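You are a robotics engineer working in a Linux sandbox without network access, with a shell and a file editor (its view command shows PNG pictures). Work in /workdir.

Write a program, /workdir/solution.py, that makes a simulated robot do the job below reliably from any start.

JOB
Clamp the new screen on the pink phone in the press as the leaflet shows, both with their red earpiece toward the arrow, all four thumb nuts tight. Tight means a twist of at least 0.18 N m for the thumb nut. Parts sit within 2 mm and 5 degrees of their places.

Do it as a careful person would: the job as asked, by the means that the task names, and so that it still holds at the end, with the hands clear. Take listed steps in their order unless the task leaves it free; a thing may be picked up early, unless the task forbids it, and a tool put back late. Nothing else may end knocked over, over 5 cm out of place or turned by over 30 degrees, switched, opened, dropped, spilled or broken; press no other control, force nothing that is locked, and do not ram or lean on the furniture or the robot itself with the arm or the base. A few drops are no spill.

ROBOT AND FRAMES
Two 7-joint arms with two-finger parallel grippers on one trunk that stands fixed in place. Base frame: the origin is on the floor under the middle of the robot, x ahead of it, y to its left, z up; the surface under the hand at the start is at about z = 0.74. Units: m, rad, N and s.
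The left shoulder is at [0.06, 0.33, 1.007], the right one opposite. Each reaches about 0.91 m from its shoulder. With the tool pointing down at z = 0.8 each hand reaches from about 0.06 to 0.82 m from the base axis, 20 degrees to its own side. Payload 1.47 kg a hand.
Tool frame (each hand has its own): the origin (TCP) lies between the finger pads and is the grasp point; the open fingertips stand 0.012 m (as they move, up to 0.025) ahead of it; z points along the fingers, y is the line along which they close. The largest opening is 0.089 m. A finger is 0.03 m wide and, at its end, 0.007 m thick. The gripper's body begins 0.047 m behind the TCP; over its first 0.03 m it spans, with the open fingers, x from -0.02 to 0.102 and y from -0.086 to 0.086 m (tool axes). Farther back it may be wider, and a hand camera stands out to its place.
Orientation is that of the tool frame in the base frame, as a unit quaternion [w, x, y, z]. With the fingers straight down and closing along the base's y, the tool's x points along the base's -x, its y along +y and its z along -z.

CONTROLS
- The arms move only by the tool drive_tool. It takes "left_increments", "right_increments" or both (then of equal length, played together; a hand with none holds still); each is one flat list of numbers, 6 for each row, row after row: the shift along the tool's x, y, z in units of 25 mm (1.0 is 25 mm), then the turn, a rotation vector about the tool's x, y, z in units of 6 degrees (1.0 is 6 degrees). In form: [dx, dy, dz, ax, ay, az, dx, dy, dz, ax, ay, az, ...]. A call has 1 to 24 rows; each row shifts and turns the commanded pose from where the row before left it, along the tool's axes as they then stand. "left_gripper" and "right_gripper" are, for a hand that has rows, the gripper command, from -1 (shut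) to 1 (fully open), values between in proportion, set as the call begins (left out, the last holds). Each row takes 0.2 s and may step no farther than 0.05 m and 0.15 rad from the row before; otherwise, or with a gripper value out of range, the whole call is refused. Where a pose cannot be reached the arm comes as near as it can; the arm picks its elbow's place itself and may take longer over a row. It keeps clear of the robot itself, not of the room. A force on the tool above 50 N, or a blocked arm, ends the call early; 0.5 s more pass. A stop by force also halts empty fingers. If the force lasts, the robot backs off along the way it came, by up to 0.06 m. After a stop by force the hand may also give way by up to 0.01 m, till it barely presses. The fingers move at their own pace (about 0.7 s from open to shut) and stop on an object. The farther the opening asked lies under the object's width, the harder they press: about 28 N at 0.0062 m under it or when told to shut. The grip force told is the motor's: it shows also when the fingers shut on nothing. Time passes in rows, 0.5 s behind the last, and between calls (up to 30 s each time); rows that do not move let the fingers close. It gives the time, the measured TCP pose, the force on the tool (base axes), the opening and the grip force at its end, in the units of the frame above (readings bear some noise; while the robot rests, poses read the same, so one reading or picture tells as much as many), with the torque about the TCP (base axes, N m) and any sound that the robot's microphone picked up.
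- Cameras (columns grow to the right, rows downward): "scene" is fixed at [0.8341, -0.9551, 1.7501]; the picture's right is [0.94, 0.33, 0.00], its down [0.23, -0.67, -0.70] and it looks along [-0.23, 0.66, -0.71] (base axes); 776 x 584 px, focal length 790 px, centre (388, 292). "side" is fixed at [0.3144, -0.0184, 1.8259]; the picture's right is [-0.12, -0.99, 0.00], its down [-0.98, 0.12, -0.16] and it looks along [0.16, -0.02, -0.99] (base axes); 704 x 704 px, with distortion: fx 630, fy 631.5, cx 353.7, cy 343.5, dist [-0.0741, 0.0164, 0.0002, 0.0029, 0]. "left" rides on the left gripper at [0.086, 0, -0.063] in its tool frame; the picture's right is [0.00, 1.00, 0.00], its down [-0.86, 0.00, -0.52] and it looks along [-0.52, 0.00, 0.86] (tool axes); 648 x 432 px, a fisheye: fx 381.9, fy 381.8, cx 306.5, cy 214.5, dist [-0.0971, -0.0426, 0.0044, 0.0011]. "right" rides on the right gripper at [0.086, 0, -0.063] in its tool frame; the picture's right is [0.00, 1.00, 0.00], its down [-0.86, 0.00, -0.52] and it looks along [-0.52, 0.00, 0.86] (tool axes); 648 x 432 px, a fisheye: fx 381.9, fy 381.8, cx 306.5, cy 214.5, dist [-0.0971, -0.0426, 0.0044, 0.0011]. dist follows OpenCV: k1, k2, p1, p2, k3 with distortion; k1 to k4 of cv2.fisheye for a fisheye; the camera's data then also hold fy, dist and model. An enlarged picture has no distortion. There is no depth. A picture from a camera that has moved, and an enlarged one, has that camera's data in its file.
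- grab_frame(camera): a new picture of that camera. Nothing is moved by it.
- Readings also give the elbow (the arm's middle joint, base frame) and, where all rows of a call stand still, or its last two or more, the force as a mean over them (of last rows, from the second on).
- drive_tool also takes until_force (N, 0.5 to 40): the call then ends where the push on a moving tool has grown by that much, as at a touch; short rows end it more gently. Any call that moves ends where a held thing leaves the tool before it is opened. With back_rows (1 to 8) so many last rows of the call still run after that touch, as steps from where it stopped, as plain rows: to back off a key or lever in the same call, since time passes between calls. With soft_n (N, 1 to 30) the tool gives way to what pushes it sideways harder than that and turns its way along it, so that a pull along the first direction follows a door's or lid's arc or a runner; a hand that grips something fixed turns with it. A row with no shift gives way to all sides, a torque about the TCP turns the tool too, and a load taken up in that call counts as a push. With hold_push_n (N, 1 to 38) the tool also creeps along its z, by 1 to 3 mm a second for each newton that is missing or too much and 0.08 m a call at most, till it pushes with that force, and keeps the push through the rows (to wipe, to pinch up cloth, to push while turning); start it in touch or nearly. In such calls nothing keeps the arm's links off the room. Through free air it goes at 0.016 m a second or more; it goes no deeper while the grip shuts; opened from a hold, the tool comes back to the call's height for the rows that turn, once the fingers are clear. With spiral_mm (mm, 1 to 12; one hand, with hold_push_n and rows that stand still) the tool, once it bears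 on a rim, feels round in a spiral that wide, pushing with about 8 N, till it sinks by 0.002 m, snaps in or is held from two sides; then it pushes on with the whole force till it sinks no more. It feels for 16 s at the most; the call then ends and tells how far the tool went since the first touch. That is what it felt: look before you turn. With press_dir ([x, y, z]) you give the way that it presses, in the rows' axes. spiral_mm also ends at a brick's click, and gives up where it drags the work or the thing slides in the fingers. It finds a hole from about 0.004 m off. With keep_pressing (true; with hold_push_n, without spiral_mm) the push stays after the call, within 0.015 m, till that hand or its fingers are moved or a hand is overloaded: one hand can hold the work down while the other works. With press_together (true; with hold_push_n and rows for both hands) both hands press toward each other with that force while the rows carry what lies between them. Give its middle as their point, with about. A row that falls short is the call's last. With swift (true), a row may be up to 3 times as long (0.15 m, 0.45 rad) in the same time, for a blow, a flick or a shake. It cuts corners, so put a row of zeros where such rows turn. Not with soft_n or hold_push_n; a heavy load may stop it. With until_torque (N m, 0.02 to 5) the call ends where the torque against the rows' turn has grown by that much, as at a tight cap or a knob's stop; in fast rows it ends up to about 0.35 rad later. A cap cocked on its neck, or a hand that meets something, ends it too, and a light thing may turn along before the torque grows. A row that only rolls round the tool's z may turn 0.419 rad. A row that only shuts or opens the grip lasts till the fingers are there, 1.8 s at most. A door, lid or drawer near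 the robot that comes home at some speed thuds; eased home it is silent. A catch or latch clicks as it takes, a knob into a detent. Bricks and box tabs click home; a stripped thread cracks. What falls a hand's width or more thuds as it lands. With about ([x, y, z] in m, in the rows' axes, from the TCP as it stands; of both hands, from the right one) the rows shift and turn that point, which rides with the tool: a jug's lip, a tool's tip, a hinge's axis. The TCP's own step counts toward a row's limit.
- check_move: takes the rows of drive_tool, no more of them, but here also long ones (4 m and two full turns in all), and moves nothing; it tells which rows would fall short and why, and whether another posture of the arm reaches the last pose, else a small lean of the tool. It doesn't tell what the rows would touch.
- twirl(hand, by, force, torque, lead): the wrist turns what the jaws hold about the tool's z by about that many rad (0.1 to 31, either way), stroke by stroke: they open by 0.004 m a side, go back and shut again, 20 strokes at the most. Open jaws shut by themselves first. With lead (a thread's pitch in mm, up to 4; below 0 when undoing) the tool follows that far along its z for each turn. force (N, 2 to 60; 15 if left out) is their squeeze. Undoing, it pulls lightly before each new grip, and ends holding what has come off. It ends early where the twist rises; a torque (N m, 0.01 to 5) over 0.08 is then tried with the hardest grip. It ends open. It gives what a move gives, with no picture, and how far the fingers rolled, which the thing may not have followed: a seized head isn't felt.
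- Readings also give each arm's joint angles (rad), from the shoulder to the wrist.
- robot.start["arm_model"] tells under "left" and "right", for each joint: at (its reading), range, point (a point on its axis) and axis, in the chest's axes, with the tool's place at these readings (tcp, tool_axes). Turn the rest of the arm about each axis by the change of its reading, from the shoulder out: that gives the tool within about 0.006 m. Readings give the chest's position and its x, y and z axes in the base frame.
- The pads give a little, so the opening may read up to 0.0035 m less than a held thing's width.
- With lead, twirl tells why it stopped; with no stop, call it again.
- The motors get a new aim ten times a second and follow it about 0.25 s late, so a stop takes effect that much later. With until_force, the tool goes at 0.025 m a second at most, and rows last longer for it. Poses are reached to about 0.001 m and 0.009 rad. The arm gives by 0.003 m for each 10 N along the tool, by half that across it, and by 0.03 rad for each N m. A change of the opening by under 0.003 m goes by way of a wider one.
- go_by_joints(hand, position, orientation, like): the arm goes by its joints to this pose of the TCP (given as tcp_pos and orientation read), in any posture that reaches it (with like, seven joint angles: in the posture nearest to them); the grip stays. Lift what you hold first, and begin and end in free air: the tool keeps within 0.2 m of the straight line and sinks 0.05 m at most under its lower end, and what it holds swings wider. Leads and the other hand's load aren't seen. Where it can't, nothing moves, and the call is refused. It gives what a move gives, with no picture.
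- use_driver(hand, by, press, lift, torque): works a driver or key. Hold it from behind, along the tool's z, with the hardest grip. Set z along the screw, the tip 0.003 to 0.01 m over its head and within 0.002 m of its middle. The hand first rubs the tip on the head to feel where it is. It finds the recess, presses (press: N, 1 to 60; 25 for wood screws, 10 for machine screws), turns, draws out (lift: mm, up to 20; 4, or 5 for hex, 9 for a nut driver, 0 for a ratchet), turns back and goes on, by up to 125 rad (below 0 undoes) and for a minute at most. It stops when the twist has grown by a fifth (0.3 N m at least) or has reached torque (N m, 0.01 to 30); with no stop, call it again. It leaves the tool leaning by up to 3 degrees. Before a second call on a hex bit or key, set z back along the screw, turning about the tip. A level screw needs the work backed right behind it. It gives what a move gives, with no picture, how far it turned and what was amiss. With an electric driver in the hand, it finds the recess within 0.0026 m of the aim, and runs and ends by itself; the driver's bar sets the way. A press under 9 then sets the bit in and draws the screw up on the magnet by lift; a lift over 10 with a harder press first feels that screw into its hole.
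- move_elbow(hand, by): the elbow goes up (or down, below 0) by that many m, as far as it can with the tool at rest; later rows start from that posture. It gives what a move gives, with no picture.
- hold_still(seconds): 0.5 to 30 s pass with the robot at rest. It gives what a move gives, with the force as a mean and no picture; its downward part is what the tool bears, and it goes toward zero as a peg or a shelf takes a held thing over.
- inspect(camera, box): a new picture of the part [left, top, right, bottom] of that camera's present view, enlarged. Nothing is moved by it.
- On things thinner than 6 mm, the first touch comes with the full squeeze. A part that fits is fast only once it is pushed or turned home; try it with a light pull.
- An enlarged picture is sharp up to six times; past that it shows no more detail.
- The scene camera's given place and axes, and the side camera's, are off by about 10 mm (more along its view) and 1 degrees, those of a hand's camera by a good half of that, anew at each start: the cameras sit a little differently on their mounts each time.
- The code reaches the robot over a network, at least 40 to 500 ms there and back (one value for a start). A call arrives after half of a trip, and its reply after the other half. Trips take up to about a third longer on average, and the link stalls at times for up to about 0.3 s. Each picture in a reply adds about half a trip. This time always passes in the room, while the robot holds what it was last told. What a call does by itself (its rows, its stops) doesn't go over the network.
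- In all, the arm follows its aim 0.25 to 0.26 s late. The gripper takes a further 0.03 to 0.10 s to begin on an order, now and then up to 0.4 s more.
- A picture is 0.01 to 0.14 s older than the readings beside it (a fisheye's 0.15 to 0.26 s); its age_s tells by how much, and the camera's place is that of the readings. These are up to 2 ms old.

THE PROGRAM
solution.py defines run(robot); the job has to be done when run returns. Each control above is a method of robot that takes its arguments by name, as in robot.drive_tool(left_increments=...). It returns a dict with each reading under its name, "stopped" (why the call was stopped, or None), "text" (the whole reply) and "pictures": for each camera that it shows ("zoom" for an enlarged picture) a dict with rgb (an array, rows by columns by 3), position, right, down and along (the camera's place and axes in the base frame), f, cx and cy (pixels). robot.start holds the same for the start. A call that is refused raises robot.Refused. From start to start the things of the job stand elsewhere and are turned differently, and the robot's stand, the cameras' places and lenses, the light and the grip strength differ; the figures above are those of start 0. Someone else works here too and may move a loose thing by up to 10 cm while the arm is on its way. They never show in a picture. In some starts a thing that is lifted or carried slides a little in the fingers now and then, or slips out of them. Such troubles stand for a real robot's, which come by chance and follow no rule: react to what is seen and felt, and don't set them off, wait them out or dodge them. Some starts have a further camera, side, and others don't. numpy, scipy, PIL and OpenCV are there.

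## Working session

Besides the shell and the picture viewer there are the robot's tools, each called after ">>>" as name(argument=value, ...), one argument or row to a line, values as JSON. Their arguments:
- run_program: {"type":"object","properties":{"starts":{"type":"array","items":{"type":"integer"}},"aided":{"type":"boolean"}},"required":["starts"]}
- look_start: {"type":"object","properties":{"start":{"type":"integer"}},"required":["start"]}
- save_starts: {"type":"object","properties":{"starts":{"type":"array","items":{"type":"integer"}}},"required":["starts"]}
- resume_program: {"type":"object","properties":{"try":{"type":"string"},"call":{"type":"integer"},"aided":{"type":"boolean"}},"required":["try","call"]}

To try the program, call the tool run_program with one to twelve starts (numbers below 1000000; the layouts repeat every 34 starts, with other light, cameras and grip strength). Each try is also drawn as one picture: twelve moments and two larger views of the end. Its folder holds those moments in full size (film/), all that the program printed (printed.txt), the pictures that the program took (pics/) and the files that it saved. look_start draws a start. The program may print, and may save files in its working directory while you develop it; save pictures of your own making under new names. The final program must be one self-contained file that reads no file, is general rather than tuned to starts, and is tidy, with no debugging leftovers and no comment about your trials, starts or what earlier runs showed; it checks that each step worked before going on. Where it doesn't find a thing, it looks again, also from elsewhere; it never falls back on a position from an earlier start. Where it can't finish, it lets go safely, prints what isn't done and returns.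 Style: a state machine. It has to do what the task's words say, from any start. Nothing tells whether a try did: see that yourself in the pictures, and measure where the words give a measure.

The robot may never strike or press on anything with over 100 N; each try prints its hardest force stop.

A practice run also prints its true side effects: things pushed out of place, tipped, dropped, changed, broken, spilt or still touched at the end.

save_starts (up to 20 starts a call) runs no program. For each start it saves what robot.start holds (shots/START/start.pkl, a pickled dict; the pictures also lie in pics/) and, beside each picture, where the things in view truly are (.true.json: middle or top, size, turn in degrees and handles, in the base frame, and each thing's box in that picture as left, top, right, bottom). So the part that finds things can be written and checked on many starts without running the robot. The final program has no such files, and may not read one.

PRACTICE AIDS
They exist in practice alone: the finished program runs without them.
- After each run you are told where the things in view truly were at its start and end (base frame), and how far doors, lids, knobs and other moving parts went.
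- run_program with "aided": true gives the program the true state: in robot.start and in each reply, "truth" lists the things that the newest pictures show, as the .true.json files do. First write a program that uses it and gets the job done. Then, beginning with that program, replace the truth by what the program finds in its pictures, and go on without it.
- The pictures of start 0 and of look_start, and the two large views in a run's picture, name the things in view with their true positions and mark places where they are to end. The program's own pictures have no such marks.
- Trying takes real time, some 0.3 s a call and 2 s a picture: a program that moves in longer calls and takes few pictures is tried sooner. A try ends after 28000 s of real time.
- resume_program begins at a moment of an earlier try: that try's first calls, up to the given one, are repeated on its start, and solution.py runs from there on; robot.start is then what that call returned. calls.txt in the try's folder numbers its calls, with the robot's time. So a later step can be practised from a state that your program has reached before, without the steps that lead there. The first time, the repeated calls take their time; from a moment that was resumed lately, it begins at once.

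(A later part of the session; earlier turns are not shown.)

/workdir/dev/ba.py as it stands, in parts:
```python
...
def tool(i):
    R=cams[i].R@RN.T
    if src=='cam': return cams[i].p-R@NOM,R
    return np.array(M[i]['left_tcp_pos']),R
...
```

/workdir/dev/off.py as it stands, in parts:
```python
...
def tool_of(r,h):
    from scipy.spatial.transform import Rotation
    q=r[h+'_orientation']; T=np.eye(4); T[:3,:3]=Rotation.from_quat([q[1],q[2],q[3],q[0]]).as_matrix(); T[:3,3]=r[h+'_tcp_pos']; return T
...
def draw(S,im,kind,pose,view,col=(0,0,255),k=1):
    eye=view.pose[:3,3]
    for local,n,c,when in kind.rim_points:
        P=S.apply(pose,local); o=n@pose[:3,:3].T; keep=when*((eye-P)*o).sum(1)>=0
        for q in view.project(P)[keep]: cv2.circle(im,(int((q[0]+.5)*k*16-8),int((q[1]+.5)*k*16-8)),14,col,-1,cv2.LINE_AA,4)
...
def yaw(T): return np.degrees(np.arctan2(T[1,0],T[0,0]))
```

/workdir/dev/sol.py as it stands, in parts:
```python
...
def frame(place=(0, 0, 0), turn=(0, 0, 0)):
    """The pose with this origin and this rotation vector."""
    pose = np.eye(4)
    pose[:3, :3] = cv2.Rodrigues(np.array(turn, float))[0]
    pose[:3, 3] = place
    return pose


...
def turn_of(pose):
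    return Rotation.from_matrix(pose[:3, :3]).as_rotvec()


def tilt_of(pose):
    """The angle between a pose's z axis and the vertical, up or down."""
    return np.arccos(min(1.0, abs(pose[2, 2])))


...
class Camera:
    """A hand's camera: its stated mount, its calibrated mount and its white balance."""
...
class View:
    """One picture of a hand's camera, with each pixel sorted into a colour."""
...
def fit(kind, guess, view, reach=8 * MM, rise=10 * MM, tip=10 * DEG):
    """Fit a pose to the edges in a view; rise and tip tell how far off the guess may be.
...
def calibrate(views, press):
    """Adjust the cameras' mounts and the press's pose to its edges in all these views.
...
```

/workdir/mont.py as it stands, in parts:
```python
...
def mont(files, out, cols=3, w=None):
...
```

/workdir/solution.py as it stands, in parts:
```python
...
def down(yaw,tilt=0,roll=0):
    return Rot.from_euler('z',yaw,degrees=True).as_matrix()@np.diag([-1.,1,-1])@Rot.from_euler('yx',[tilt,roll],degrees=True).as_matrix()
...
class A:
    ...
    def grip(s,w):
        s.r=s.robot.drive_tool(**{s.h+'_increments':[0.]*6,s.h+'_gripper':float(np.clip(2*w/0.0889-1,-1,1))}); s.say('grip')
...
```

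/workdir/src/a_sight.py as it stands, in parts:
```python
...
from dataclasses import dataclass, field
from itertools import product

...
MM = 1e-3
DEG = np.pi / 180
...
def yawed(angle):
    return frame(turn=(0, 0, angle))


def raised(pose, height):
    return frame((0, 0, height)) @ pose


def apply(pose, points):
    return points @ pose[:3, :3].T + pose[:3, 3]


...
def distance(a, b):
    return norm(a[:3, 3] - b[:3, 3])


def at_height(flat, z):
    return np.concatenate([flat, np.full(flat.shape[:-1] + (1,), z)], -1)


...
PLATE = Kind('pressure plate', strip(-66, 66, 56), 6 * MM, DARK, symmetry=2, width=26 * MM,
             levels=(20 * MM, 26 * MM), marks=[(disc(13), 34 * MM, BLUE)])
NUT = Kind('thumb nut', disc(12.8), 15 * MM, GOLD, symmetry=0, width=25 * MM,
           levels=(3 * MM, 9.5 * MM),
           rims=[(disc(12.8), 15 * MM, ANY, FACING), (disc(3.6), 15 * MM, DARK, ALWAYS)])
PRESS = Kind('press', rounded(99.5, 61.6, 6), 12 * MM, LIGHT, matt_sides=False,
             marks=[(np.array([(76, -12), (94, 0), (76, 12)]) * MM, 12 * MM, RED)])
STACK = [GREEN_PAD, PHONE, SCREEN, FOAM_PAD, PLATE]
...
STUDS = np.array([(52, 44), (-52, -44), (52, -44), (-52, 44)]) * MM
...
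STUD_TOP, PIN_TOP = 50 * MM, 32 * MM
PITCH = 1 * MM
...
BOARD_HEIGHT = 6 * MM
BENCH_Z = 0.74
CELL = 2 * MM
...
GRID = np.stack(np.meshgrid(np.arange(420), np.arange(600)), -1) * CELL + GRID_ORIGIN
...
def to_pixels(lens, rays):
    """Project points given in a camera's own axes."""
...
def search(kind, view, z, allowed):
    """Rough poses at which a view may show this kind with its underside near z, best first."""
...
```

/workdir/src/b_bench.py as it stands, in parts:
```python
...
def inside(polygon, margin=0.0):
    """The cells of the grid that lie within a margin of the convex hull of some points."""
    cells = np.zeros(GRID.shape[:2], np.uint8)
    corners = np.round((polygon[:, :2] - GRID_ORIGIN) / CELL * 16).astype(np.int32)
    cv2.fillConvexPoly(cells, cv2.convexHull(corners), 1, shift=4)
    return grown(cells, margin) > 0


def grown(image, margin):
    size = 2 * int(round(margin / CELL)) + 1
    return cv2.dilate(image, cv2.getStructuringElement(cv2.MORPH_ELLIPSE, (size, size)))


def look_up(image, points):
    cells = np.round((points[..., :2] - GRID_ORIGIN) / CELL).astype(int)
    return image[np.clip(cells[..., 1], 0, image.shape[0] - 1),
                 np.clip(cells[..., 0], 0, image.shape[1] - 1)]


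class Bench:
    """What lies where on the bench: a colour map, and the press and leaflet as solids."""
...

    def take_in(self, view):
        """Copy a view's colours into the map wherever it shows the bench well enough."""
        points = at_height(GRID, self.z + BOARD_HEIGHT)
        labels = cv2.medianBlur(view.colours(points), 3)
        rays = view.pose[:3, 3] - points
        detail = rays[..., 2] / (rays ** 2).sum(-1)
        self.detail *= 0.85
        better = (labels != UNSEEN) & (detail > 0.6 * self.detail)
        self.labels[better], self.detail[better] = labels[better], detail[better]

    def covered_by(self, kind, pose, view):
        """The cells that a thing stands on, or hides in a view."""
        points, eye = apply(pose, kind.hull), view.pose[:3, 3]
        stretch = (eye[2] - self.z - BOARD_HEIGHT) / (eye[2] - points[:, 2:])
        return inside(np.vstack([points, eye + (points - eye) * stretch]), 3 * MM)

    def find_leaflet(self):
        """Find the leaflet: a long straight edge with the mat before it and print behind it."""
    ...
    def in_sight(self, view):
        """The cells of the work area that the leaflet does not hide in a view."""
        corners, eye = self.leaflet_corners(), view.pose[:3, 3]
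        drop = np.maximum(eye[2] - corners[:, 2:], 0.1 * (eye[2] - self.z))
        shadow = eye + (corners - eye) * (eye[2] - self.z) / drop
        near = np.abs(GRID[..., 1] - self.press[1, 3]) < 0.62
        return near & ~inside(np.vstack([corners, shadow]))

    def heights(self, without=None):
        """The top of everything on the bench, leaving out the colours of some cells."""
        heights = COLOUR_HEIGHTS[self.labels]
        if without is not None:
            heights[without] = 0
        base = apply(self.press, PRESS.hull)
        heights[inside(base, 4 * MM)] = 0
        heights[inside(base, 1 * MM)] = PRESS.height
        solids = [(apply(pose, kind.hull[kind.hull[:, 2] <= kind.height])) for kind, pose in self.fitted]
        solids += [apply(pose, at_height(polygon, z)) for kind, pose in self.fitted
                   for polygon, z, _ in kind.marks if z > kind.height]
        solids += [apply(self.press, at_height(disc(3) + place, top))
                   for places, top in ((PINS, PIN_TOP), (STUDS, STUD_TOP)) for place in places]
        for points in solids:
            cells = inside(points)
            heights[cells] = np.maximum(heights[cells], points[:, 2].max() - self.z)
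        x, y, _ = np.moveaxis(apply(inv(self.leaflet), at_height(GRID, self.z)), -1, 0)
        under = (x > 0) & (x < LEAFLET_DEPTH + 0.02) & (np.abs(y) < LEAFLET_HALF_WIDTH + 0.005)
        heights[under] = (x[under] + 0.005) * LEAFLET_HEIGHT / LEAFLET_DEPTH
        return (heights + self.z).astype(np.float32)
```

View /workdir/v/a.png

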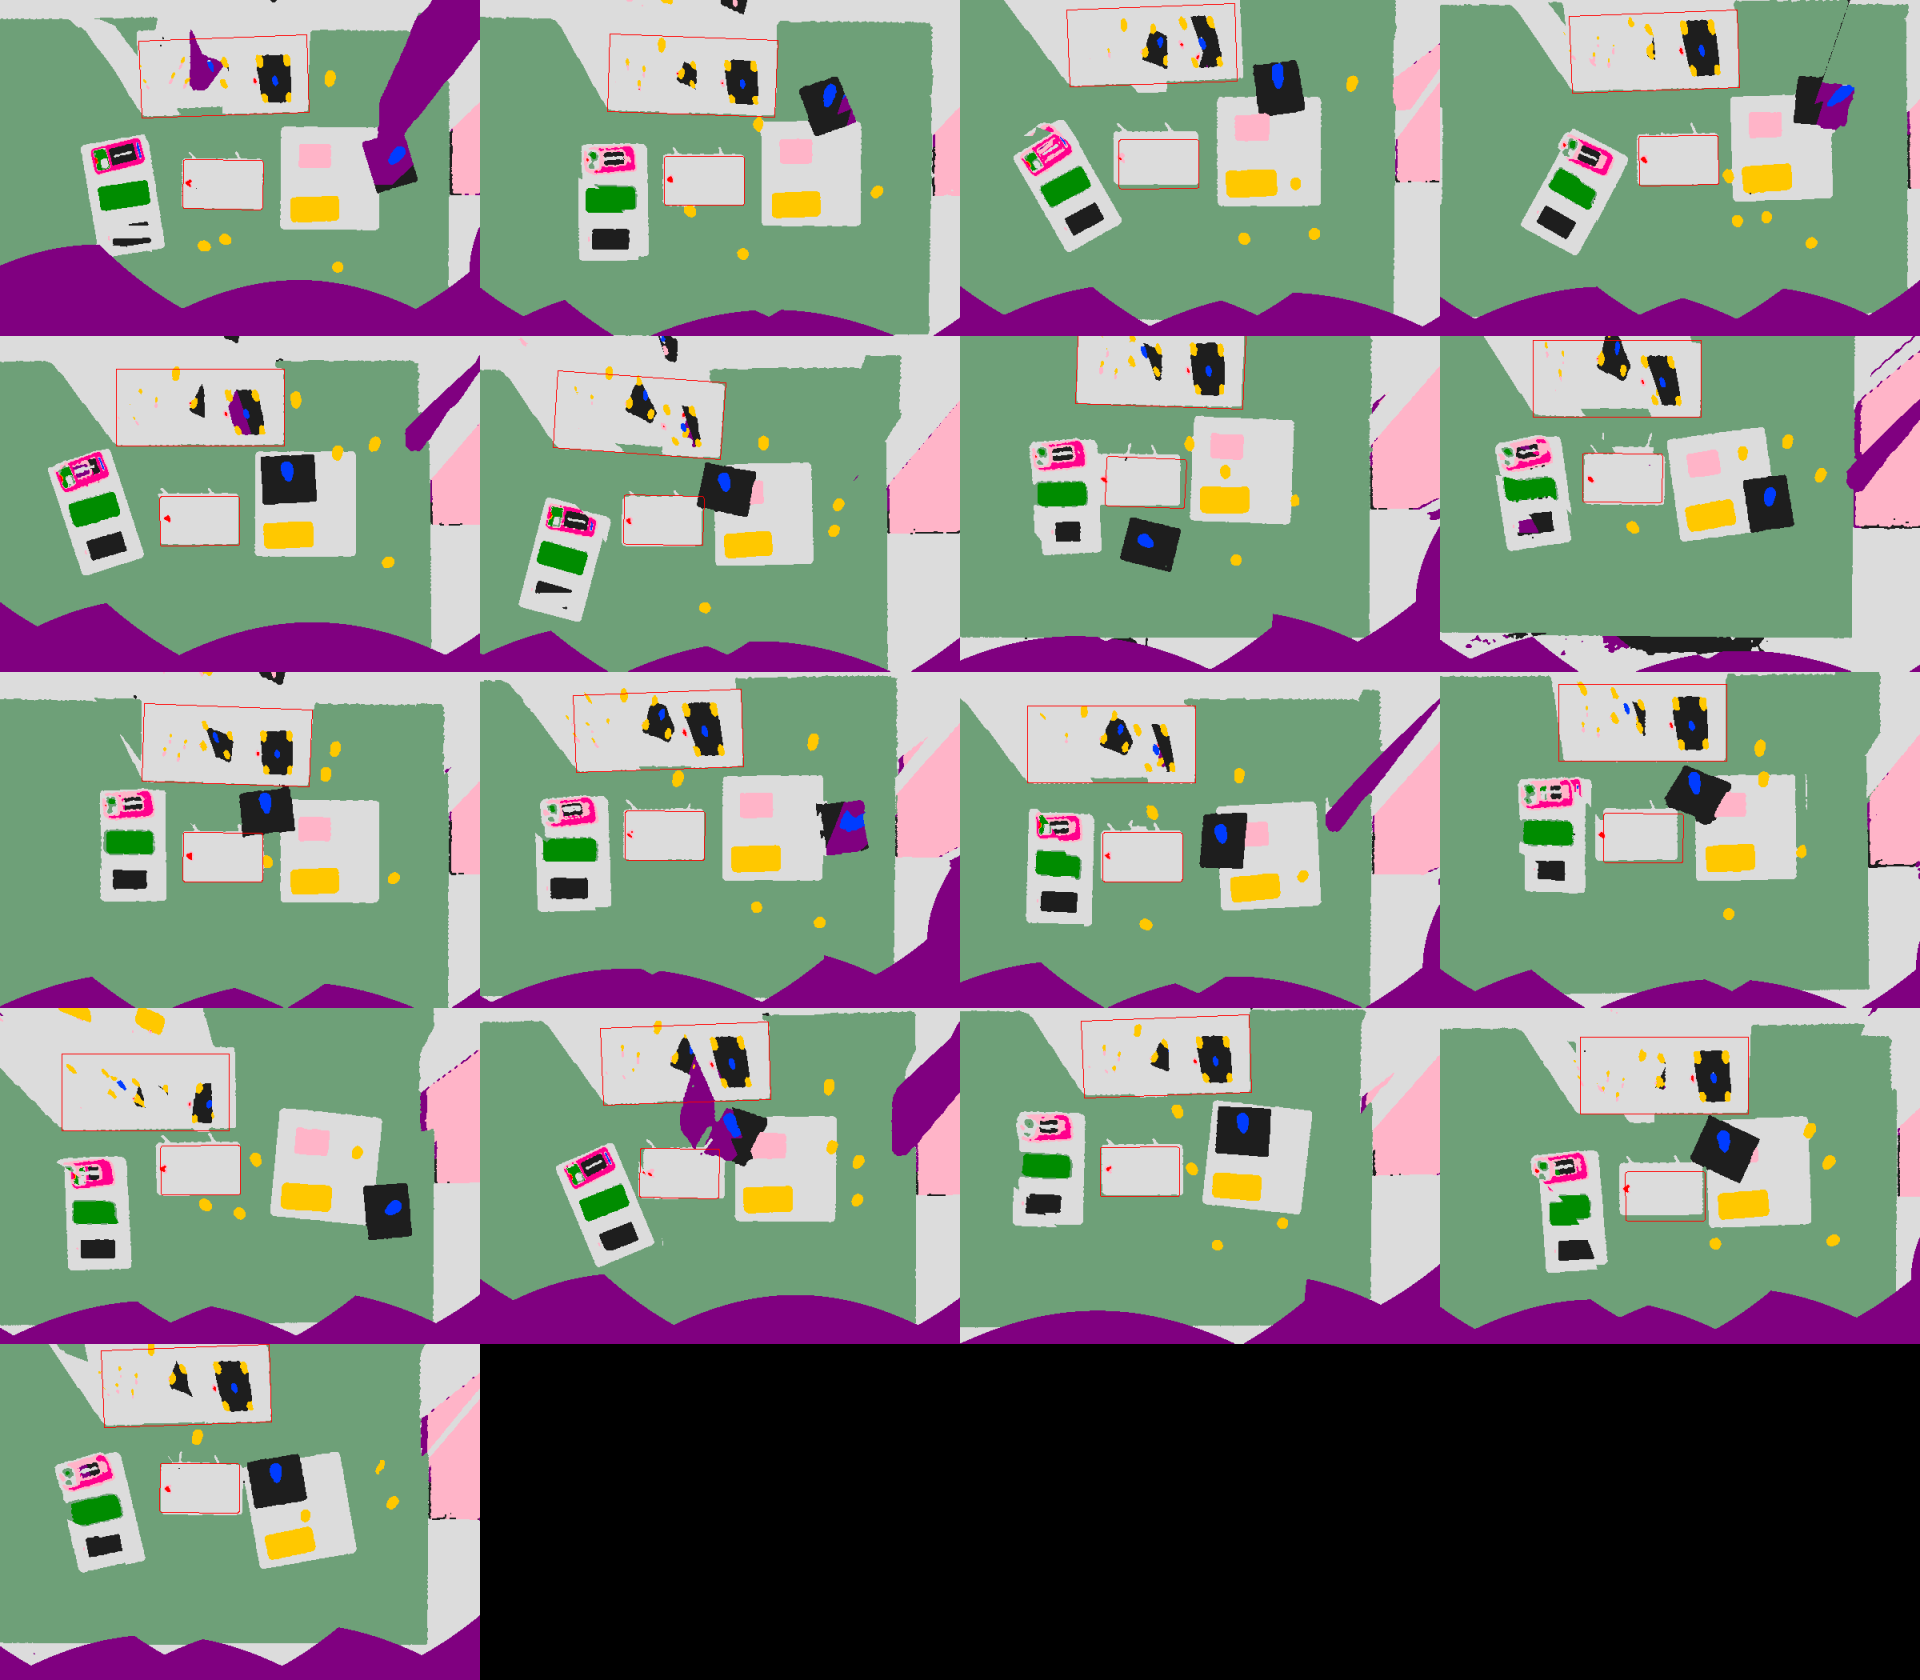

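```bash
cd /workdir/dev && cat > t_fit.py <<'E'
from off import *
import sol as S
st=pickle.load(open('/workdir/shots/0/start.pkl','rb'))
cam={h:S.Camera(st['pictures'][h],tool_of(st,h)) for h in ('left','right')}
L=pickle.load(open('/workdir/runs/004_start0/log.pkl','rb'))
Z=[r['pictures']['zoom'] for t,r in L if t=='zoom']; M=[r for t,r in L if t=='move']
print(len(Z),len(M))
views=[]
for i,(z,m) in enumerate(zip(Z,M)):
    h='left' if i<12 else 'right'
    views.append(S.View(z,cam[h],m[h+'_tcp_pos'],m[h+'_opening']))
guess=S.frame((0.578,0.042,0.738),(0,0,np.radians(89)))
for sel in (views,views[:12:3]+views[12:15],views[1:12:3]+views[12:15],views):
    for c in cam.values(): c.mount=c.stated
    t=time.time(); P,e=S.calibrate(sel,guess)
    print(P[:3,3]*1000,yaw(P),e*1000,[(( c.mount[:3,3]-c.stated[:3,3])*1000,S.turn_of(c.mount@S.inv(c.stated))*1000) for c in cam.values()],time.time()-t)
pickle.dump((cam,P),open('cal0.pkl','wb'))
K={'green':(S.GREEN_PAD,'silicone'),'phone':(S.PHONE,'pink phone'),'screen':(S.SCREEN,'new screen'),'yellow':(S.FOAM_PAD,'foam'),'plate':(S.PLATE,'pressure'),'nut':(S.NUT,'thumb')}
ims=[]
rng=np.random.default_rng(0)
for run in ('006','007','008'):
  for tag,h,r,g in pickle.load(open(f'/workdir/runs/{run}_start0/log.pkl','rb')):
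    pic=list(g['pictures'].values())[0]; kind,key=K[tag.split()[0]]
    v=S.View(pic,cam[h],r[h+'_tcp_pos'],r[h+'_opening'])
    T=[t for t in g.get('truth',[]) if key in t['name']]
    if not T: print(tag,'no truth'); continue
    t=min(T,key=lambda t:np.hypot(*(np.array(t['centre'][:2])-v.tool[:2,3])))
    z=t['centre'][2]-t['size'][2]/2
    G=S.frame((*t['centre'][:2],z),(0,0,np.radians(t['yaw']+180)))
    out=[]
    for k in range(3):
        G2=G@S.frame(rng.uniform(-3e-3,3e-3,3),rng.uniform(-.04,.04,3)); t0=time.time()
        q,sh=S.fit(kind,G2,v)
        out.append(f"{(q[:3,3]-G[:3,3])*1000} y{(yaw(q)-yaw(G)+90)%180-90:.1f} t{np.degrees(S.tilt_of(q)):.1f} s{sh:.2f}")
    print(f'{tag:14s}','Z' if 'zoom' in g['pictures'] else 'F',f't{t["tilt"]}',' | '.join(out),f'{time.time()-t0:.2f}s')
    if 'zoom' in g['pictures']:
        im=pic['rgb'][...,::-1].copy(); draw(S,im,kind,q,v); ims.append(im)
mont.mont(ims,'/workdir/v/a.png',6,324)
E
python3 t_fit.py
```

```text
24 24
[579.94  44.82 740.02] 89.87479117660281 0.07026963729299453 [(array([-1.68, -0.59, 13.12]), array([-7.03, -4.42,  5.4 ])), (array([ 0.07,  0.35, -3.48]), array([ 0.54, -4.72, -5.19]))] 1.0352802276611328
[579.93  44.8  739.82] 89.61001380360516 0.0759843613715616 [(array([-1.89, -0.9 , 13.32]), array([-9.65, -3.26,  9.43])), (array([-0.14,  0.7 , -3.25]), array([ 0.65, -4.2 , -0.12]))] 0.3155341148376465
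[579.96  44.8  739.88] 89.77618284860633 0.07074214324747934 [(array([-1.69, -0.39, 13.22]), array([-6.45, -4.28,  7.2 ])), (array([-0.07,  0.36, -3.29]), array([ 0.34, -4.49, -3.02]))] 0.31217217445373535
[579.94  44.82 740.02] 89.87479117660281 0.07026963729299453 [(array([-1.68, -0.59, 13.12]), array([-7.03, -4.42,  5.4 ])), (array([ 0.07,  0.35, -3.48]), array([ 0.54, -4.72, -5.19]))] 1.0228536128997803
green high     F t0 [0.42 0.17 0.13] y0.1 t0.3 s1.00 | [0.42 0.17 0.12] y0.1 t0.3 s1.00 | [0.42 0.17 0.12] y0.1 t0.3 s1.00 0.02s
green hover    F t0 [0.3  0.27 0.21] y0.1 t0.2 s1.00 | [0.3  0.27 0.21] y0.1 t0.2 s1.00 | [0.3  0.27 0.21] y0.1 t0.2 s1.00 0.02s
green hover    Z t0 [0.09 0.45 0.18] y0.1 t0.0 s1.00 | [0.09 0.45 0.18] y0.1 t0.0 s1.00 | [0.09 0.45 0.18] y0.1 t0.0 s1.00 0.02s
green held     F t1 [ 0.26 -0.11 -0.36] y0.1 t1.0 s0.98 | [ 0.26 -0.11 -0.36] y0.1 t1.0 s0.98 | [ 0.26 -0.11 -0.36] y0.1 t1.0 s0.98 0.02s
green held     Z t1 [ 0.07 -0.03 -0.16] y0.1 t1.1 s0.99 | [ 0.07 -0.03 -0.15] y0.1 t1.1 s0.99 | [ 0.07 -0.03 -0.16] y0.1 t1.1 s0.99 0.02s
green over     F t1 [ 0.02  0.91 -0.26] y-0.1 t0.9 s0.96 | [ 0.02  0.91 -0.25] y-0.1 t0.9 s0.96 | [ 0.02  0.91 -0.25] y-0.1 t0.9 s0.96 0.02s
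green over     Z t1 [-0.18  1.02 -0.17] y-0.0 t0.9 s0.99 | [-0.18  1.02 -0.17] y-0.0 t0.9 s0.99 | [-0.18  1.02 -0.17] y-0.0 t0.9 s0.99 0.02s
green placed   F t0 [-0.31  0.02 -0.43] y-0.1 t0.1 s0.96 | [-0.31  0.02 -0.43] y-0.1 t0.1 s0.96 | [-0.31  0.02 -0.43] y-0.1 t0.1 s0.96 0.02s
phone high     F t0 [-0.05  0.   -0.55] y-0.7 t0.2 s0.95 | [-0.05  0.   -0.55] y-0.7 t0.2 s0.95 | [-0.04 -0.04 -0.47] y-0.7 t0.3 s0.96 0.05s
phone hover    F t0 [ 0.2  -0.47  0.  ] y-0.5 t0.5 s0.86 | [ 0.2  -0.45 -0.02] y-0.5 t0.4 s0.86 | [ 0.2  -0.47 -0.  ] y-0.5 t0.4 s0.86 0.06s
phone hover    Z t0 [-0.02 -0.53  0.41] y-0.6 t0.5 s0.77 | [-0.03 -0.53  0.4 ] y-0.6 t0.5 s0.77 | [-0.03 -0.53  0.4 ] y-0.6 t0.5 s0.77 0.06s
phone held     F t0 [-0.14  0.63 -0.55] y-0.5 t0.3 s0.94 | [-0.05  0.51 -0.43] y-0.4 t0.1 s0.92 | [-0.11  0.59 -0.51] y-0.5 t0.2 s0.95 0.06s
phone held     Z t0 [-0.18  0.23  0.06] y-0.4 t0.3 s0.83 | [-0.18  0.23  0.06] y-0.4 t0.3 s0.83 | [-0.18  0.23  0.06] y-0.4 t0.3 s0.83 0.06s
phone over     F t0 [-0.4   0.12 -0.45] y-0.6 t0.5 s0.97 | [-0.4   0.12 -0.45] y-0.6 t0.5 s0.97 | [-0.4   0.12 -0.46] y-0.6 t0.5 s0.97 0.06s
phone over     Z t0 [-0.62 -0.15  0.1 ] y-0.4 t0.3 s0.86 | [-0.62 -0.15  0.1 ] y-0.4 t0.2 s0.86 | [-0.62 -0.15  0.1 ] y-0.4 t0.2 s0.86 0.07s
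phone placed   F t0 [ 0.69  0.67 -0.19] y-0.2 t0.3 s0.91 | [ 0.68  0.6  -0.08] y-0.2 t0.3 s0.90 | [ 0.68  0.63 -0.13] y-0.2 t0.3 s0.91 0.05s
screen high    F t0 [-0.2  -0.37 -0.05] y-0.1 t0.3 s0.50 | [-0.2  -0.37 -0.04] y-0.1 t0.3 s0.50 | [-0.2  -0.37 -0.05] y-0.1 t0.3 s0.50 0.05s
screen hover   F t0 [-0.33 -0.26  0.19] y0.1 t0.2 s0.51 | [-0.34 -0.26  0.19] y0.1 t0.2 s0.51 | [-0.34 -0.26  0.19] y0.1 t0.2 s0.51 0.06s
screen hover   Z t0 [-0.52 -0.17  0.46] y0.1 t0.1 s0.55 | [-0.52 -0.17  0.46] y0.1 t0.1 s0.55 | [-0.52 -0.17  0.46] y0.1 t0.1 s0.55 0.06s
screen held    F t1 [ 0.53  0.48 -0.78] y-0.1 t1.5 s0.87 | [ 0.53  0.48 -0.78] y-0.1 t1.5 s0.87 | [ 0.54  0.48 -0.78] y-0.1 t1.5 s0.87 0.06s
screen held    Z t1 [ 0.36  0.53 -0.64] y-0.1 t1.5 s0.89 | [ 0.36  0.53 -0.64] y-0.1 t1.5 s0.89 | [ 0.36  0.53 -0.64] y-0.1 t1.5 s0.89 0.06s
screen over    F t1 [ 0.41 -0.02 -0.19] y-0.3 t1.4 s0.78 | [ 0.41 -0.02 -0.19] y-0.3 t1.4 s0.78 | [ 0.41 -0.02 -0.19] y-0.3 t1.4 s0.78 0.06s
screen over    Z t1 [ 0.25  0.04 -0.02] y-0.2 t1.4 s0.78 | [ 0.25  0.04 -0.02] y-0.2 t1.4 s0.78 | [ 0.25  0.04 -0.02] y-0.2 t1.4 s0.78 0.07s
screen placed  F t0 [ 0.28  0.67 -0.17] y-0.2 t0.4 s0.62 | [ 0.28  0.66 -0.16] y-0.2 t0.5 s0.62 | [ 0.28  0.67 -0.19] y-0.2 t0.4 s0.62 0.06s
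yellow high    F t0 [-0.46 -0.31 -1.42] y0.2 t0.6 s1.00 | [-0.46 -0.3  -1.43] y0.2 t0.6 s1.00 | [-0.46 -0.3  -1.42] y0.2 t0.6 s1.00 0.03s
yellow hover   F t0 [-0.26 -0.44 -1.01] y0.2 t0.4 s1.00 | [-0.26 -0.44 -1.  ] y0.2 t0.4 s1.00 | [-0.26 -0.43 -1.  ] y0.2 t0.3 s1.00 0.03s
yellow hover   Z t0 [-0.04 -0.59 -0.98] y0.3 t0.3 s0.98 | [-0.03 -0.59 -0.97] y0.3 t0.3 s0.98 | [-0.03 -0.59 -0.97] y0.3 t0.3 s0.98 0.03s
yellow held    F t1 [-0.32 -0.06 -1.01] y0.0 t0.8 s0.91 | [-0.32 -0.06 -1.01] y0.0 t0.8 s0.91 | [-0.32 -0.06 -1.01] y0.0 t0.8 s0.91 0.03s
yellow held    Z t1 [-0.1  -0.22 -0.85] y0.1 t1.0 s0.88 | [-0.1  -0.22 -0.85] y0.1 t1.0 s0.88 | [-0.1  -0.22 -0.85] y0.1 t1.0 s0.88 0.03s
yellow over    F t1 [-0.27 -0.74 -0.79] y0.4 t1.4 s0.80 | [-0.27 -0.73 -0.78] y0.4 t1.4 s0.81 | [-0.27 -0.74 -0.79] y0.4 t1.4 s0.81 0.03s
yellow over    Z t1 [-0.12 -0.93 -0.83] y0.4 t1.2 s0.87 | [-0.12 -0.92 -0.83] y0.4 t1.2 s0.87 | [-0.11 -0.92 -0.83] y0.4 t1.2 s0.87 0.03s
yellow placed  F t0 [-0.82 -0.07 -1.27] y-0.2 t0.6 s0.93 | [-0.82 -0.09 -1.28] y-0.2 t0.6 s0.93 | [-0.81 -1.59 -1.46] y-0.2 t1.0 s0.98 0.03s
plate high     F t3 [0.02 0.76 1.38] y0.2 t3.3 s1.00 | [0.02 0.77 1.39] y0.2 t3.3 s1.00 | [0.02 0.77 1.38] y0.2 t3.3 s1.00 0.04s
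plate hover    F t3 [-0.19  1.07  1.41] y0.1 t3.3 s0.91 | [-0.2   1.07  1.41] y0.1 t3.3 s0.91 | [-0.2   1.07  1.4 ] y0.1 t3.3 s0.91 0.04s
plate hover    Z t3 [0.16 0.97 1.5 ] y0.2 t3.2 s0.91 | [0.15 0.97 1.5 ] y0.2 t3.2 s0.91 | [0.16 0.97 1.5 ] y0.2 t3.2 s0.91 0.04s
plate held     F t3 [0.04 0.98 1.02] y0.2 t3.2 s0.87 | [0.04 0.98 1.02] y0.2 t3.2 s0.87 | [0.04 0.98 1.02] y0.2 t3.2 s0.87 0.04s
plate held     Z t3 [0.19 0.88 1.18] y0.2 t3.2 s0.87 | [0.19 0.88 1.18] y0.2 t3.2 s0.87 | [0.19 0.88 1.18] y0.2 t3.2 s0.87 0.03s
plate over     F t3 [2.89 1.14 2.48] y-1.1 t3.5 s0.60 | [1.15 0.74 3.04] y-0.2 t1.1 s0.51 | [1.22 0.75 3.07] y-0.2 t1.0 s0.51 0.03s
plate over     Z t3 [1.35 0.68 3.31] y-0.2 t1.0 s0.48 | [0.81 1.24 1.4 ] y0.1 t3.2 s0.87 | [1.41 0.7  3.34] y-0.2 t1.0 s0.48 0.03s
plate over     Z t1 [-0.22 -0.35  1.15] y0.0 t0.6 s0.87 | [-0.22 -0.35  1.15] y0.0 t0.6 s0.87 | [-0.22 -0.35  1.15] y0.0 t0.6 s0.87 0.05s
plate over     Z t1 [ 0.32 -0.65  1.07] y-0.4 t1.0 s0.84 | [ 0.32 -0.65  1.07] y-0.4 t1.0 s0.84 | [ 0.32 -0.65  1.07] y-0.4 t1.0 s0.84 0.05s
plate down     Z t4 [0.86 0.46 1.18] y0.0 t3.4 s0.82 | [0.86 0.46 1.18] y0.0 t3.4 s0.82 | [0.86 0.46 1.18] y0.0 t3.4 s0.82 0.04s
plate down     Z t0 [ 0.13 -0.69  1.88] y-0.3 t0.5 s0.87 | [ 0.13 -0.69  1.88] y-0.3 t0.5 s0.87 | [ 0.13 -0.69  1.88] y-0.3 t0.5 s0.88 0.04s
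plate placed   F t0 [-0.25  0.02  0.82] y-0.3 t0.2 s0.93 | [-0.25  0.01  0.81] y-0.3 t0.2 s0.92 | [-0.24  0.01  0.82] y-0.3 t0.2 s0.93 0.04s
nut            Z t0 [-5.77 -0.4  -4.63] y-1.9 t4.6 s0.85 | [-5.6  -0.32 -4.56] y-2.1 t4.0 s0.86 | [-5.76 -0.38 -4.71] y-2.3 t4.3 s0.82 0.10s
nut held       Z t1 [-10.02  -0.43  -8.38] y3.2 t4.8 s0.76 | [-9.99 -0.43 -8.35] y2.9 t4.8 s0.76 | [-10.02  -0.43  -8.38] y3.3 t4.8 s0.76 0.09s
nut over       Z t1 [-8.7  -5.77 -8.78] y2.6 t5.7 s0.79 | [-8.81 -5.78 -8.83] y2.2 t5.8 s0.78 | [-8.86 -5.77 -8.89] y3.1 t5.7 s0.78 0.08s
nut down       Z t0 [-9.57 -6.05 -8.89] y0.1 t4.9 s0.81 | [-9.51 -6.12 -8.86] y0.4 t5.0 s0.77 | [-9.58 -6.15 -8.91] y0.6 t5.1 s0.83 0.08s
```

```bash
cd /workdir && cat > src/c_arm.py <<'E'


# ---------------------------------------------------------------- an arm

DOWN = np.diag([-1.0, 1.0, -1.0, 1.0])      # the fingers straight down, at yaw zero
WRIST_BACK, WRIST_ASIDE = 0.2467, 0.076     # from the TCP to the middle of the wrist
REACH = 0.646                               # from the shoulder to the middle of the wrist
WRIST_TURNS = (35 * DEG, 325 * DEG)         # the tool's yaw against the arm, clear of the stops
FULL_OPENING = 0.0889
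HALF_FINGER = 15 * MM


class Trouble(Exception):
    """A step did not go as planned."""


def fingertip(opening):
    """How far the fingertips stand ahead of the TCP; they swing forward as they close."""
    return np.sqrt(0.055 ** 2 - (opening / 2 - 0.0089) ** 2) - 0.0298


def finger_points(opening):
    tip, half = fingertip(opening), opening / 2
    return np.array([(x, side * (half + out * MM), tip - back * MM) for side in (1, -1)
                     for x in np.linspace(-HALF_FINGER, HALF_FINGER, 7)
                     for out, back in [(0, 0), (3.5, 0), (7, 0), (0, 12), (9, 12), (11, 25)]])


def body_points(opening):
    """Points on the finger links, the camera, the gripper's body and the wrist."""
    tip, half = fingertip(opening), opening / 2
    points = [(x, side * (half + out), tip - back) for side in (1, -1) for x in (-0.015, 0.015)
              for out, back in [(0.025, 0.04), (0.042, 0.055), (0.042, 0.07)]]
    points += list(product((0.04, 0.07, 0.104), (-0.022, 0.022), (-0.047, -0.1)))
    points += [(radius * np.cos(a), 1.15 * radius * np.sin(a), z) for a in np.arange(12) * 30 * DEG
               for radius, z in [(0.04, -0.08), (0.045, -0.13), (0.05, -0.19), (0.055, -0.26)]]
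    return np.array(points)


def split(tool):
    """A tool pose as its place, its lean from the vertical and its yaw."""
    axis = np.cross((0, 0, -1), tool[:3, 2])
    lean = axis * np.arctan2(norm(axis), -tool[2, 2]) / max(norm(axis), 1e-9)
    upright = frame(turn=-lean) @ tool @ DOWN
    return tool[:3, 3], lean, np.arctan2(upright[1, 0], upright[0, 0])


def joined(place, lean, yaw):
    return frame(place, lean) @ yawed(yaw) @ DOWN


def backed(tool, length):
    return tool @ frame((0, 0, -length))


class Arm:
    def __init__(self, robot, hand):
        self.robot, self.hand, self.reading = robot, hand, robot.start
        self.side = 1 if hand == 'left' else -1
        self.shoulder = np.add(robot.start['chest position'],
                               robot.start['arm_model'][hand]['point'][0])
        self.camera = Camera(robot.start['pictures'][hand], self.tool)
        self.load = None        # the kind in the fingers
        self.hold = None        # its pose in the tool's frame

    def read(self, name):
        return self.reading[f'{self.hand}_{name}']

    @property
    def tool(self):
        w, x, y, z = self.read('orientation')
        return frame(self.read('tcp_pos'), Rotation.from_quat((x, y, z, w)).as_rotvec())

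    @property
    def opening(self):
        return self.read('opening')

    def stretch(self, tool):
        """The distance from the shoulder to the wrist that a tool pose takes."""
        x, y, z = apply(inv(backed(tool, WRIST_BACK)), self.shoulder)
        return np.hypot(z, np.hypot(x, y) - WRIST_ASIDE)

    def bearing(self, tool):
        x, y, _ = backed(tool, WRIST_BACK)[:3, 3] - self.shoulder
        return np.arctan2(y, x)

    def wrist_turn(self, tool):
        return self.side * (split(tool)[2] - self.bearing(tool)) % (2 * np.pi)

    def reaches(self, tool, spare=0.0):
        return (0.25 < self.stretch(tool) <= REACH - spare
                and WRIST_TURNS[0] < self.wrist_turn(tool) < WRIST_TURNS[1])

    def drawn_in(self, tool):
        """The pose, shifted toward the shoulder as far as the arm's reach demands."""
        inward = -np.array([np.cos(self.bearing(tool)), np.sin(self.bearing(tool)), 0])
        for _ in range(150):
            if self.stretch(tool) <= REACH:
                break
            tool = frame(inward * 2 * MM) @ tool
        return tool

    def sweep(self, start, goal):
        """The poses from start to goal, with the wrist turning the way that avoids its stops."""
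        now = self.read('joint angles')[6] + np.pi
        turn = now + (self.wrist_turn(start) - now + np.pi) % (2 * np.pi) - np.pi
        (place, lean, yaw), (place_to, lean_to, _) = split(start), split(goal)
        yaw_to = (yaw + self.side * (self.wrist_turn(goal) - turn)
                  + self.bearing(goal) - self.bearing(start))
        count = int(max(distance(start, goal) / 0.03,
                        (abs(yaw_to - yaw) + norm(lean_to - lean)) / 0.12)) + 1
        return [self.drawn_in(joined(place + (place_to - place) * t, lean + (lean_to - lean) * t,
                                     yaw + (yaw_to - yaw) * t))
                for t in np.linspace(0, 1, count + 1)]

    def follow(self, poses, step=0.04, **options):
        """Drive through the poses; returns whether a touch that was asked for ended the move."""
        rows, last = [], self.tool
        for pose in poses:
            move = inv(last) @ pose
            count = int(max(norm(move[:3, 3]) / step, norm(turn_of(move)) / 0.14)) + 1
            turn = turn_of(move) / count
            rows += [np.r_[frame(turn=-k * turn)[:3, :3] @ move[:3, 3] / count / 0.025,
                           turn / (6 * DEG)] for k in range(count)]
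            last = pose
        for first in range(0, len(rows), 24):
            options[f'{self.hand}_increments'] = np.ravel(rows[first:first + 24]).tolist()
            self.reading = self.robot.drive_tool(**options)
            if self.load and self.opening < self.load.width - 8 * MM:
                name, self.load = self.load.name, None
                raise Trouble(f'the {name} has left the fingers')
            if self.reading['stopped']:
                if {'until_force', 'hold_push_n'} & set(options):
                    return True
                raise Trouble(f"the {self.hand} arm stopped: {self.reading['stopped']}")
        return False

    def settle(self, goal, within=0.4 * MM, **options):
        """Close in on a pose by the readings; returns whether a touch came first."""
        for attempt in range(10):
            miss = inv(self.tool) @ goal
            shift, turn = miss[:3, 3], turn_of(miss)
            if norm(shift * (1, 1, 0.6)) < within and norm(turn) < 15 * within:
                break
            gain = 0.75 if attempt else 1.0
            if self.follow([self.tool @ frame(gain * shift, gain * turn)], **options):
                return True
        if distance(self.tool, goal) > 3 * MM + within:
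            raise Trouble(f'the {self.hand} arm falls short of its aim')
        return False

    def open_to(self, opening):
        command = float(np.clip(2 * opening / FULL_OPENING - 1, -1, 1))
        self.load = None
        self.reading = self.robot.drive_tool(**{f'{self.hand}_increments': [0.0] * 6,
                                                f'{self.hand}_gripper': command})

    def view_of(self, picture):
        return View(picture, self.camera, self.read('tcp_pos'), self.opening)

    def look(self):
        self.reading = self.robot.hold_still(seconds=0.5)
        return self.view_of(self.robot.grab_frame(camera=self.hand)['pictures'][self.hand])

    def look_closely(self, kind, pose, margin):
        """An enlarged view of a thing that is expected at a pose."""
        self.reading = self.robot.hold_still(seconds=0.5)
        rays = apply(inv(self.tool @ self.camera.mount) @ pose, kind.hull)
        pixels = to_pixels(self.camera.lens, rays)
        pad = margin * self.camera.lens['f'] / norm(rays, axis=1).mean()
        size = self.camera.size
        half = np.minimum(np.ptp(pixels, axis=0).max() / 2 + pad, size / 2)
        middle = np.clip((pixels.min(0) + pixels.max(0)) / 2, half, size - half)
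        box = [int(v) for v in (*(middle - half), *(middle + half))]
        return self.view_of(self.robot.inspect(camera=self.hand, box=box)['pictures']['zoom'])
E
cat > src/d_plan.py <<'E'


# ---------------------------------------------------------------- planning

HOVER = 0.07            # from where a thing is looked at before it is grasped
FINGER_ROOM = 7 * MM    # between each open finger and the thing


class Obstacles:
    """The bench's heights, widened for the fingers, for the hand's body and for travel."""

    def __init__(self, heights):
        self.close, self.wide, self.far = (grown(heights, m * MM) for m in (2, 8, 18))

    def finger_gap(self, tool, opening):
        points = apply(tool, finger_points(opening))
        return (points[:, 2] - look_up(self.close, points)).min()

    def body_is_clear(self, tool, opening):
        points = apply(tool, body_points(opening))
        return (points[:, 2] - look_up(self.wide, points)).min() > 5 * MM

    def way_is_clear(self, poses, points):
        swept = np.vstack([apply(pose, points) for pose in poses])
        return (swept[:, 2] - look_up(self.far, swept)).min() > 12 * MM


def outline_of(arm):
    """Points on the hand and on what it holds, in the tool's frame."""
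    points = [finger_points(arm.opening), body_points(arm.opening)]
    if arm.load:
        points.append(apply(arm.hold, arm.load.hull))
    return np.vstack(points)


def route(arm, goal, obstacles):
    """The lowest clear way to a pose: up, across and down."""
    start, points = arm.tool, outline_of(arm)
    for z in min(start[2, 3], goal[2, 3]) + np.arange(0, 0.4, 0.01):
        across = arm.sweep(*(arm.drawn_in(raised(end, max(0, z - end[2, 3])))
                             for end in (start, goal)))
        between = [(a + b) / 2 for a, b in zip(across, across[1:])]
        if obstacles.way_is_clear(across + between, points):
            return across + [goal]
    raise Trouble('there is no clear way')


def viewpoints(arm, target, obstacles, count):
    """Tool poses that look at a point from directions as unlike as the arm can reach."""
    points, options = np.vstack([finger_points(FULL_OPENING), body_points(FULL_OPENING)]), []
    for yaw, pitch, roll in product(range(0, 360, 20), (-10, 10, 30), (-18, 0, 18)):
        turned = yawed(yaw * DEG) @ DOWN @ frame(turn=(roll * DEG, pitch * DEG, 0))
        camera = turned @ arm.camera.mount
        for length in (0.22, 0.27, 0.32):
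            tool = frame(target - camera[:3, 3] - length * camera[:3, 2]) @ turned
            if arm.reaches(tool, 0.015) and obstacles.way_is_clear([raised(tool, -0.02)], points):
                options.append((np.r_[2 * tool[2, :2], tool[:2, 0]], length, tool))
                break
    chosen = []
    while options and len(chosen) < count:
        chosen.append(max(options, key=lambda option: min(
            [norm(option[0] - other[0]) for other in chosen] + [2]) - 4 * option[1]))
        options = [option for option in options if option is not chosen[-1]]
    return sorted((tool for _, _, tool in chosen), key=arm.wrist_turn)


def plan_seating(arm, kind, hold, seats, obstacles):
    """The seat, and the tool's pose for it, that suit this arm and hold best; None if none does."""
    tool_in_part = inv(hold)
    if kind is NUT and (tilt_of(hold) > 4 * DEG or norm(hold[:2, 3]) > 2 * MM):
        return None     # a nut has to lie on the axis that the wrist turns about
    options = []
    for seat in seats:
        tool = seat @ tool_in_part
        turn = abs(arm.wrist_turn(tool) - np.pi)
        if not arm.reaches(raised(tool, 0.015)) or (kind is NUT and turn > 50 * DEG):
            continue
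        if (obstacles.finger_gap(tool, kind.width + FINGER_ROOM) > -2 * MM
                and obstacles.body_is_clear(tool, kind.width + FINGER_ROOM)):
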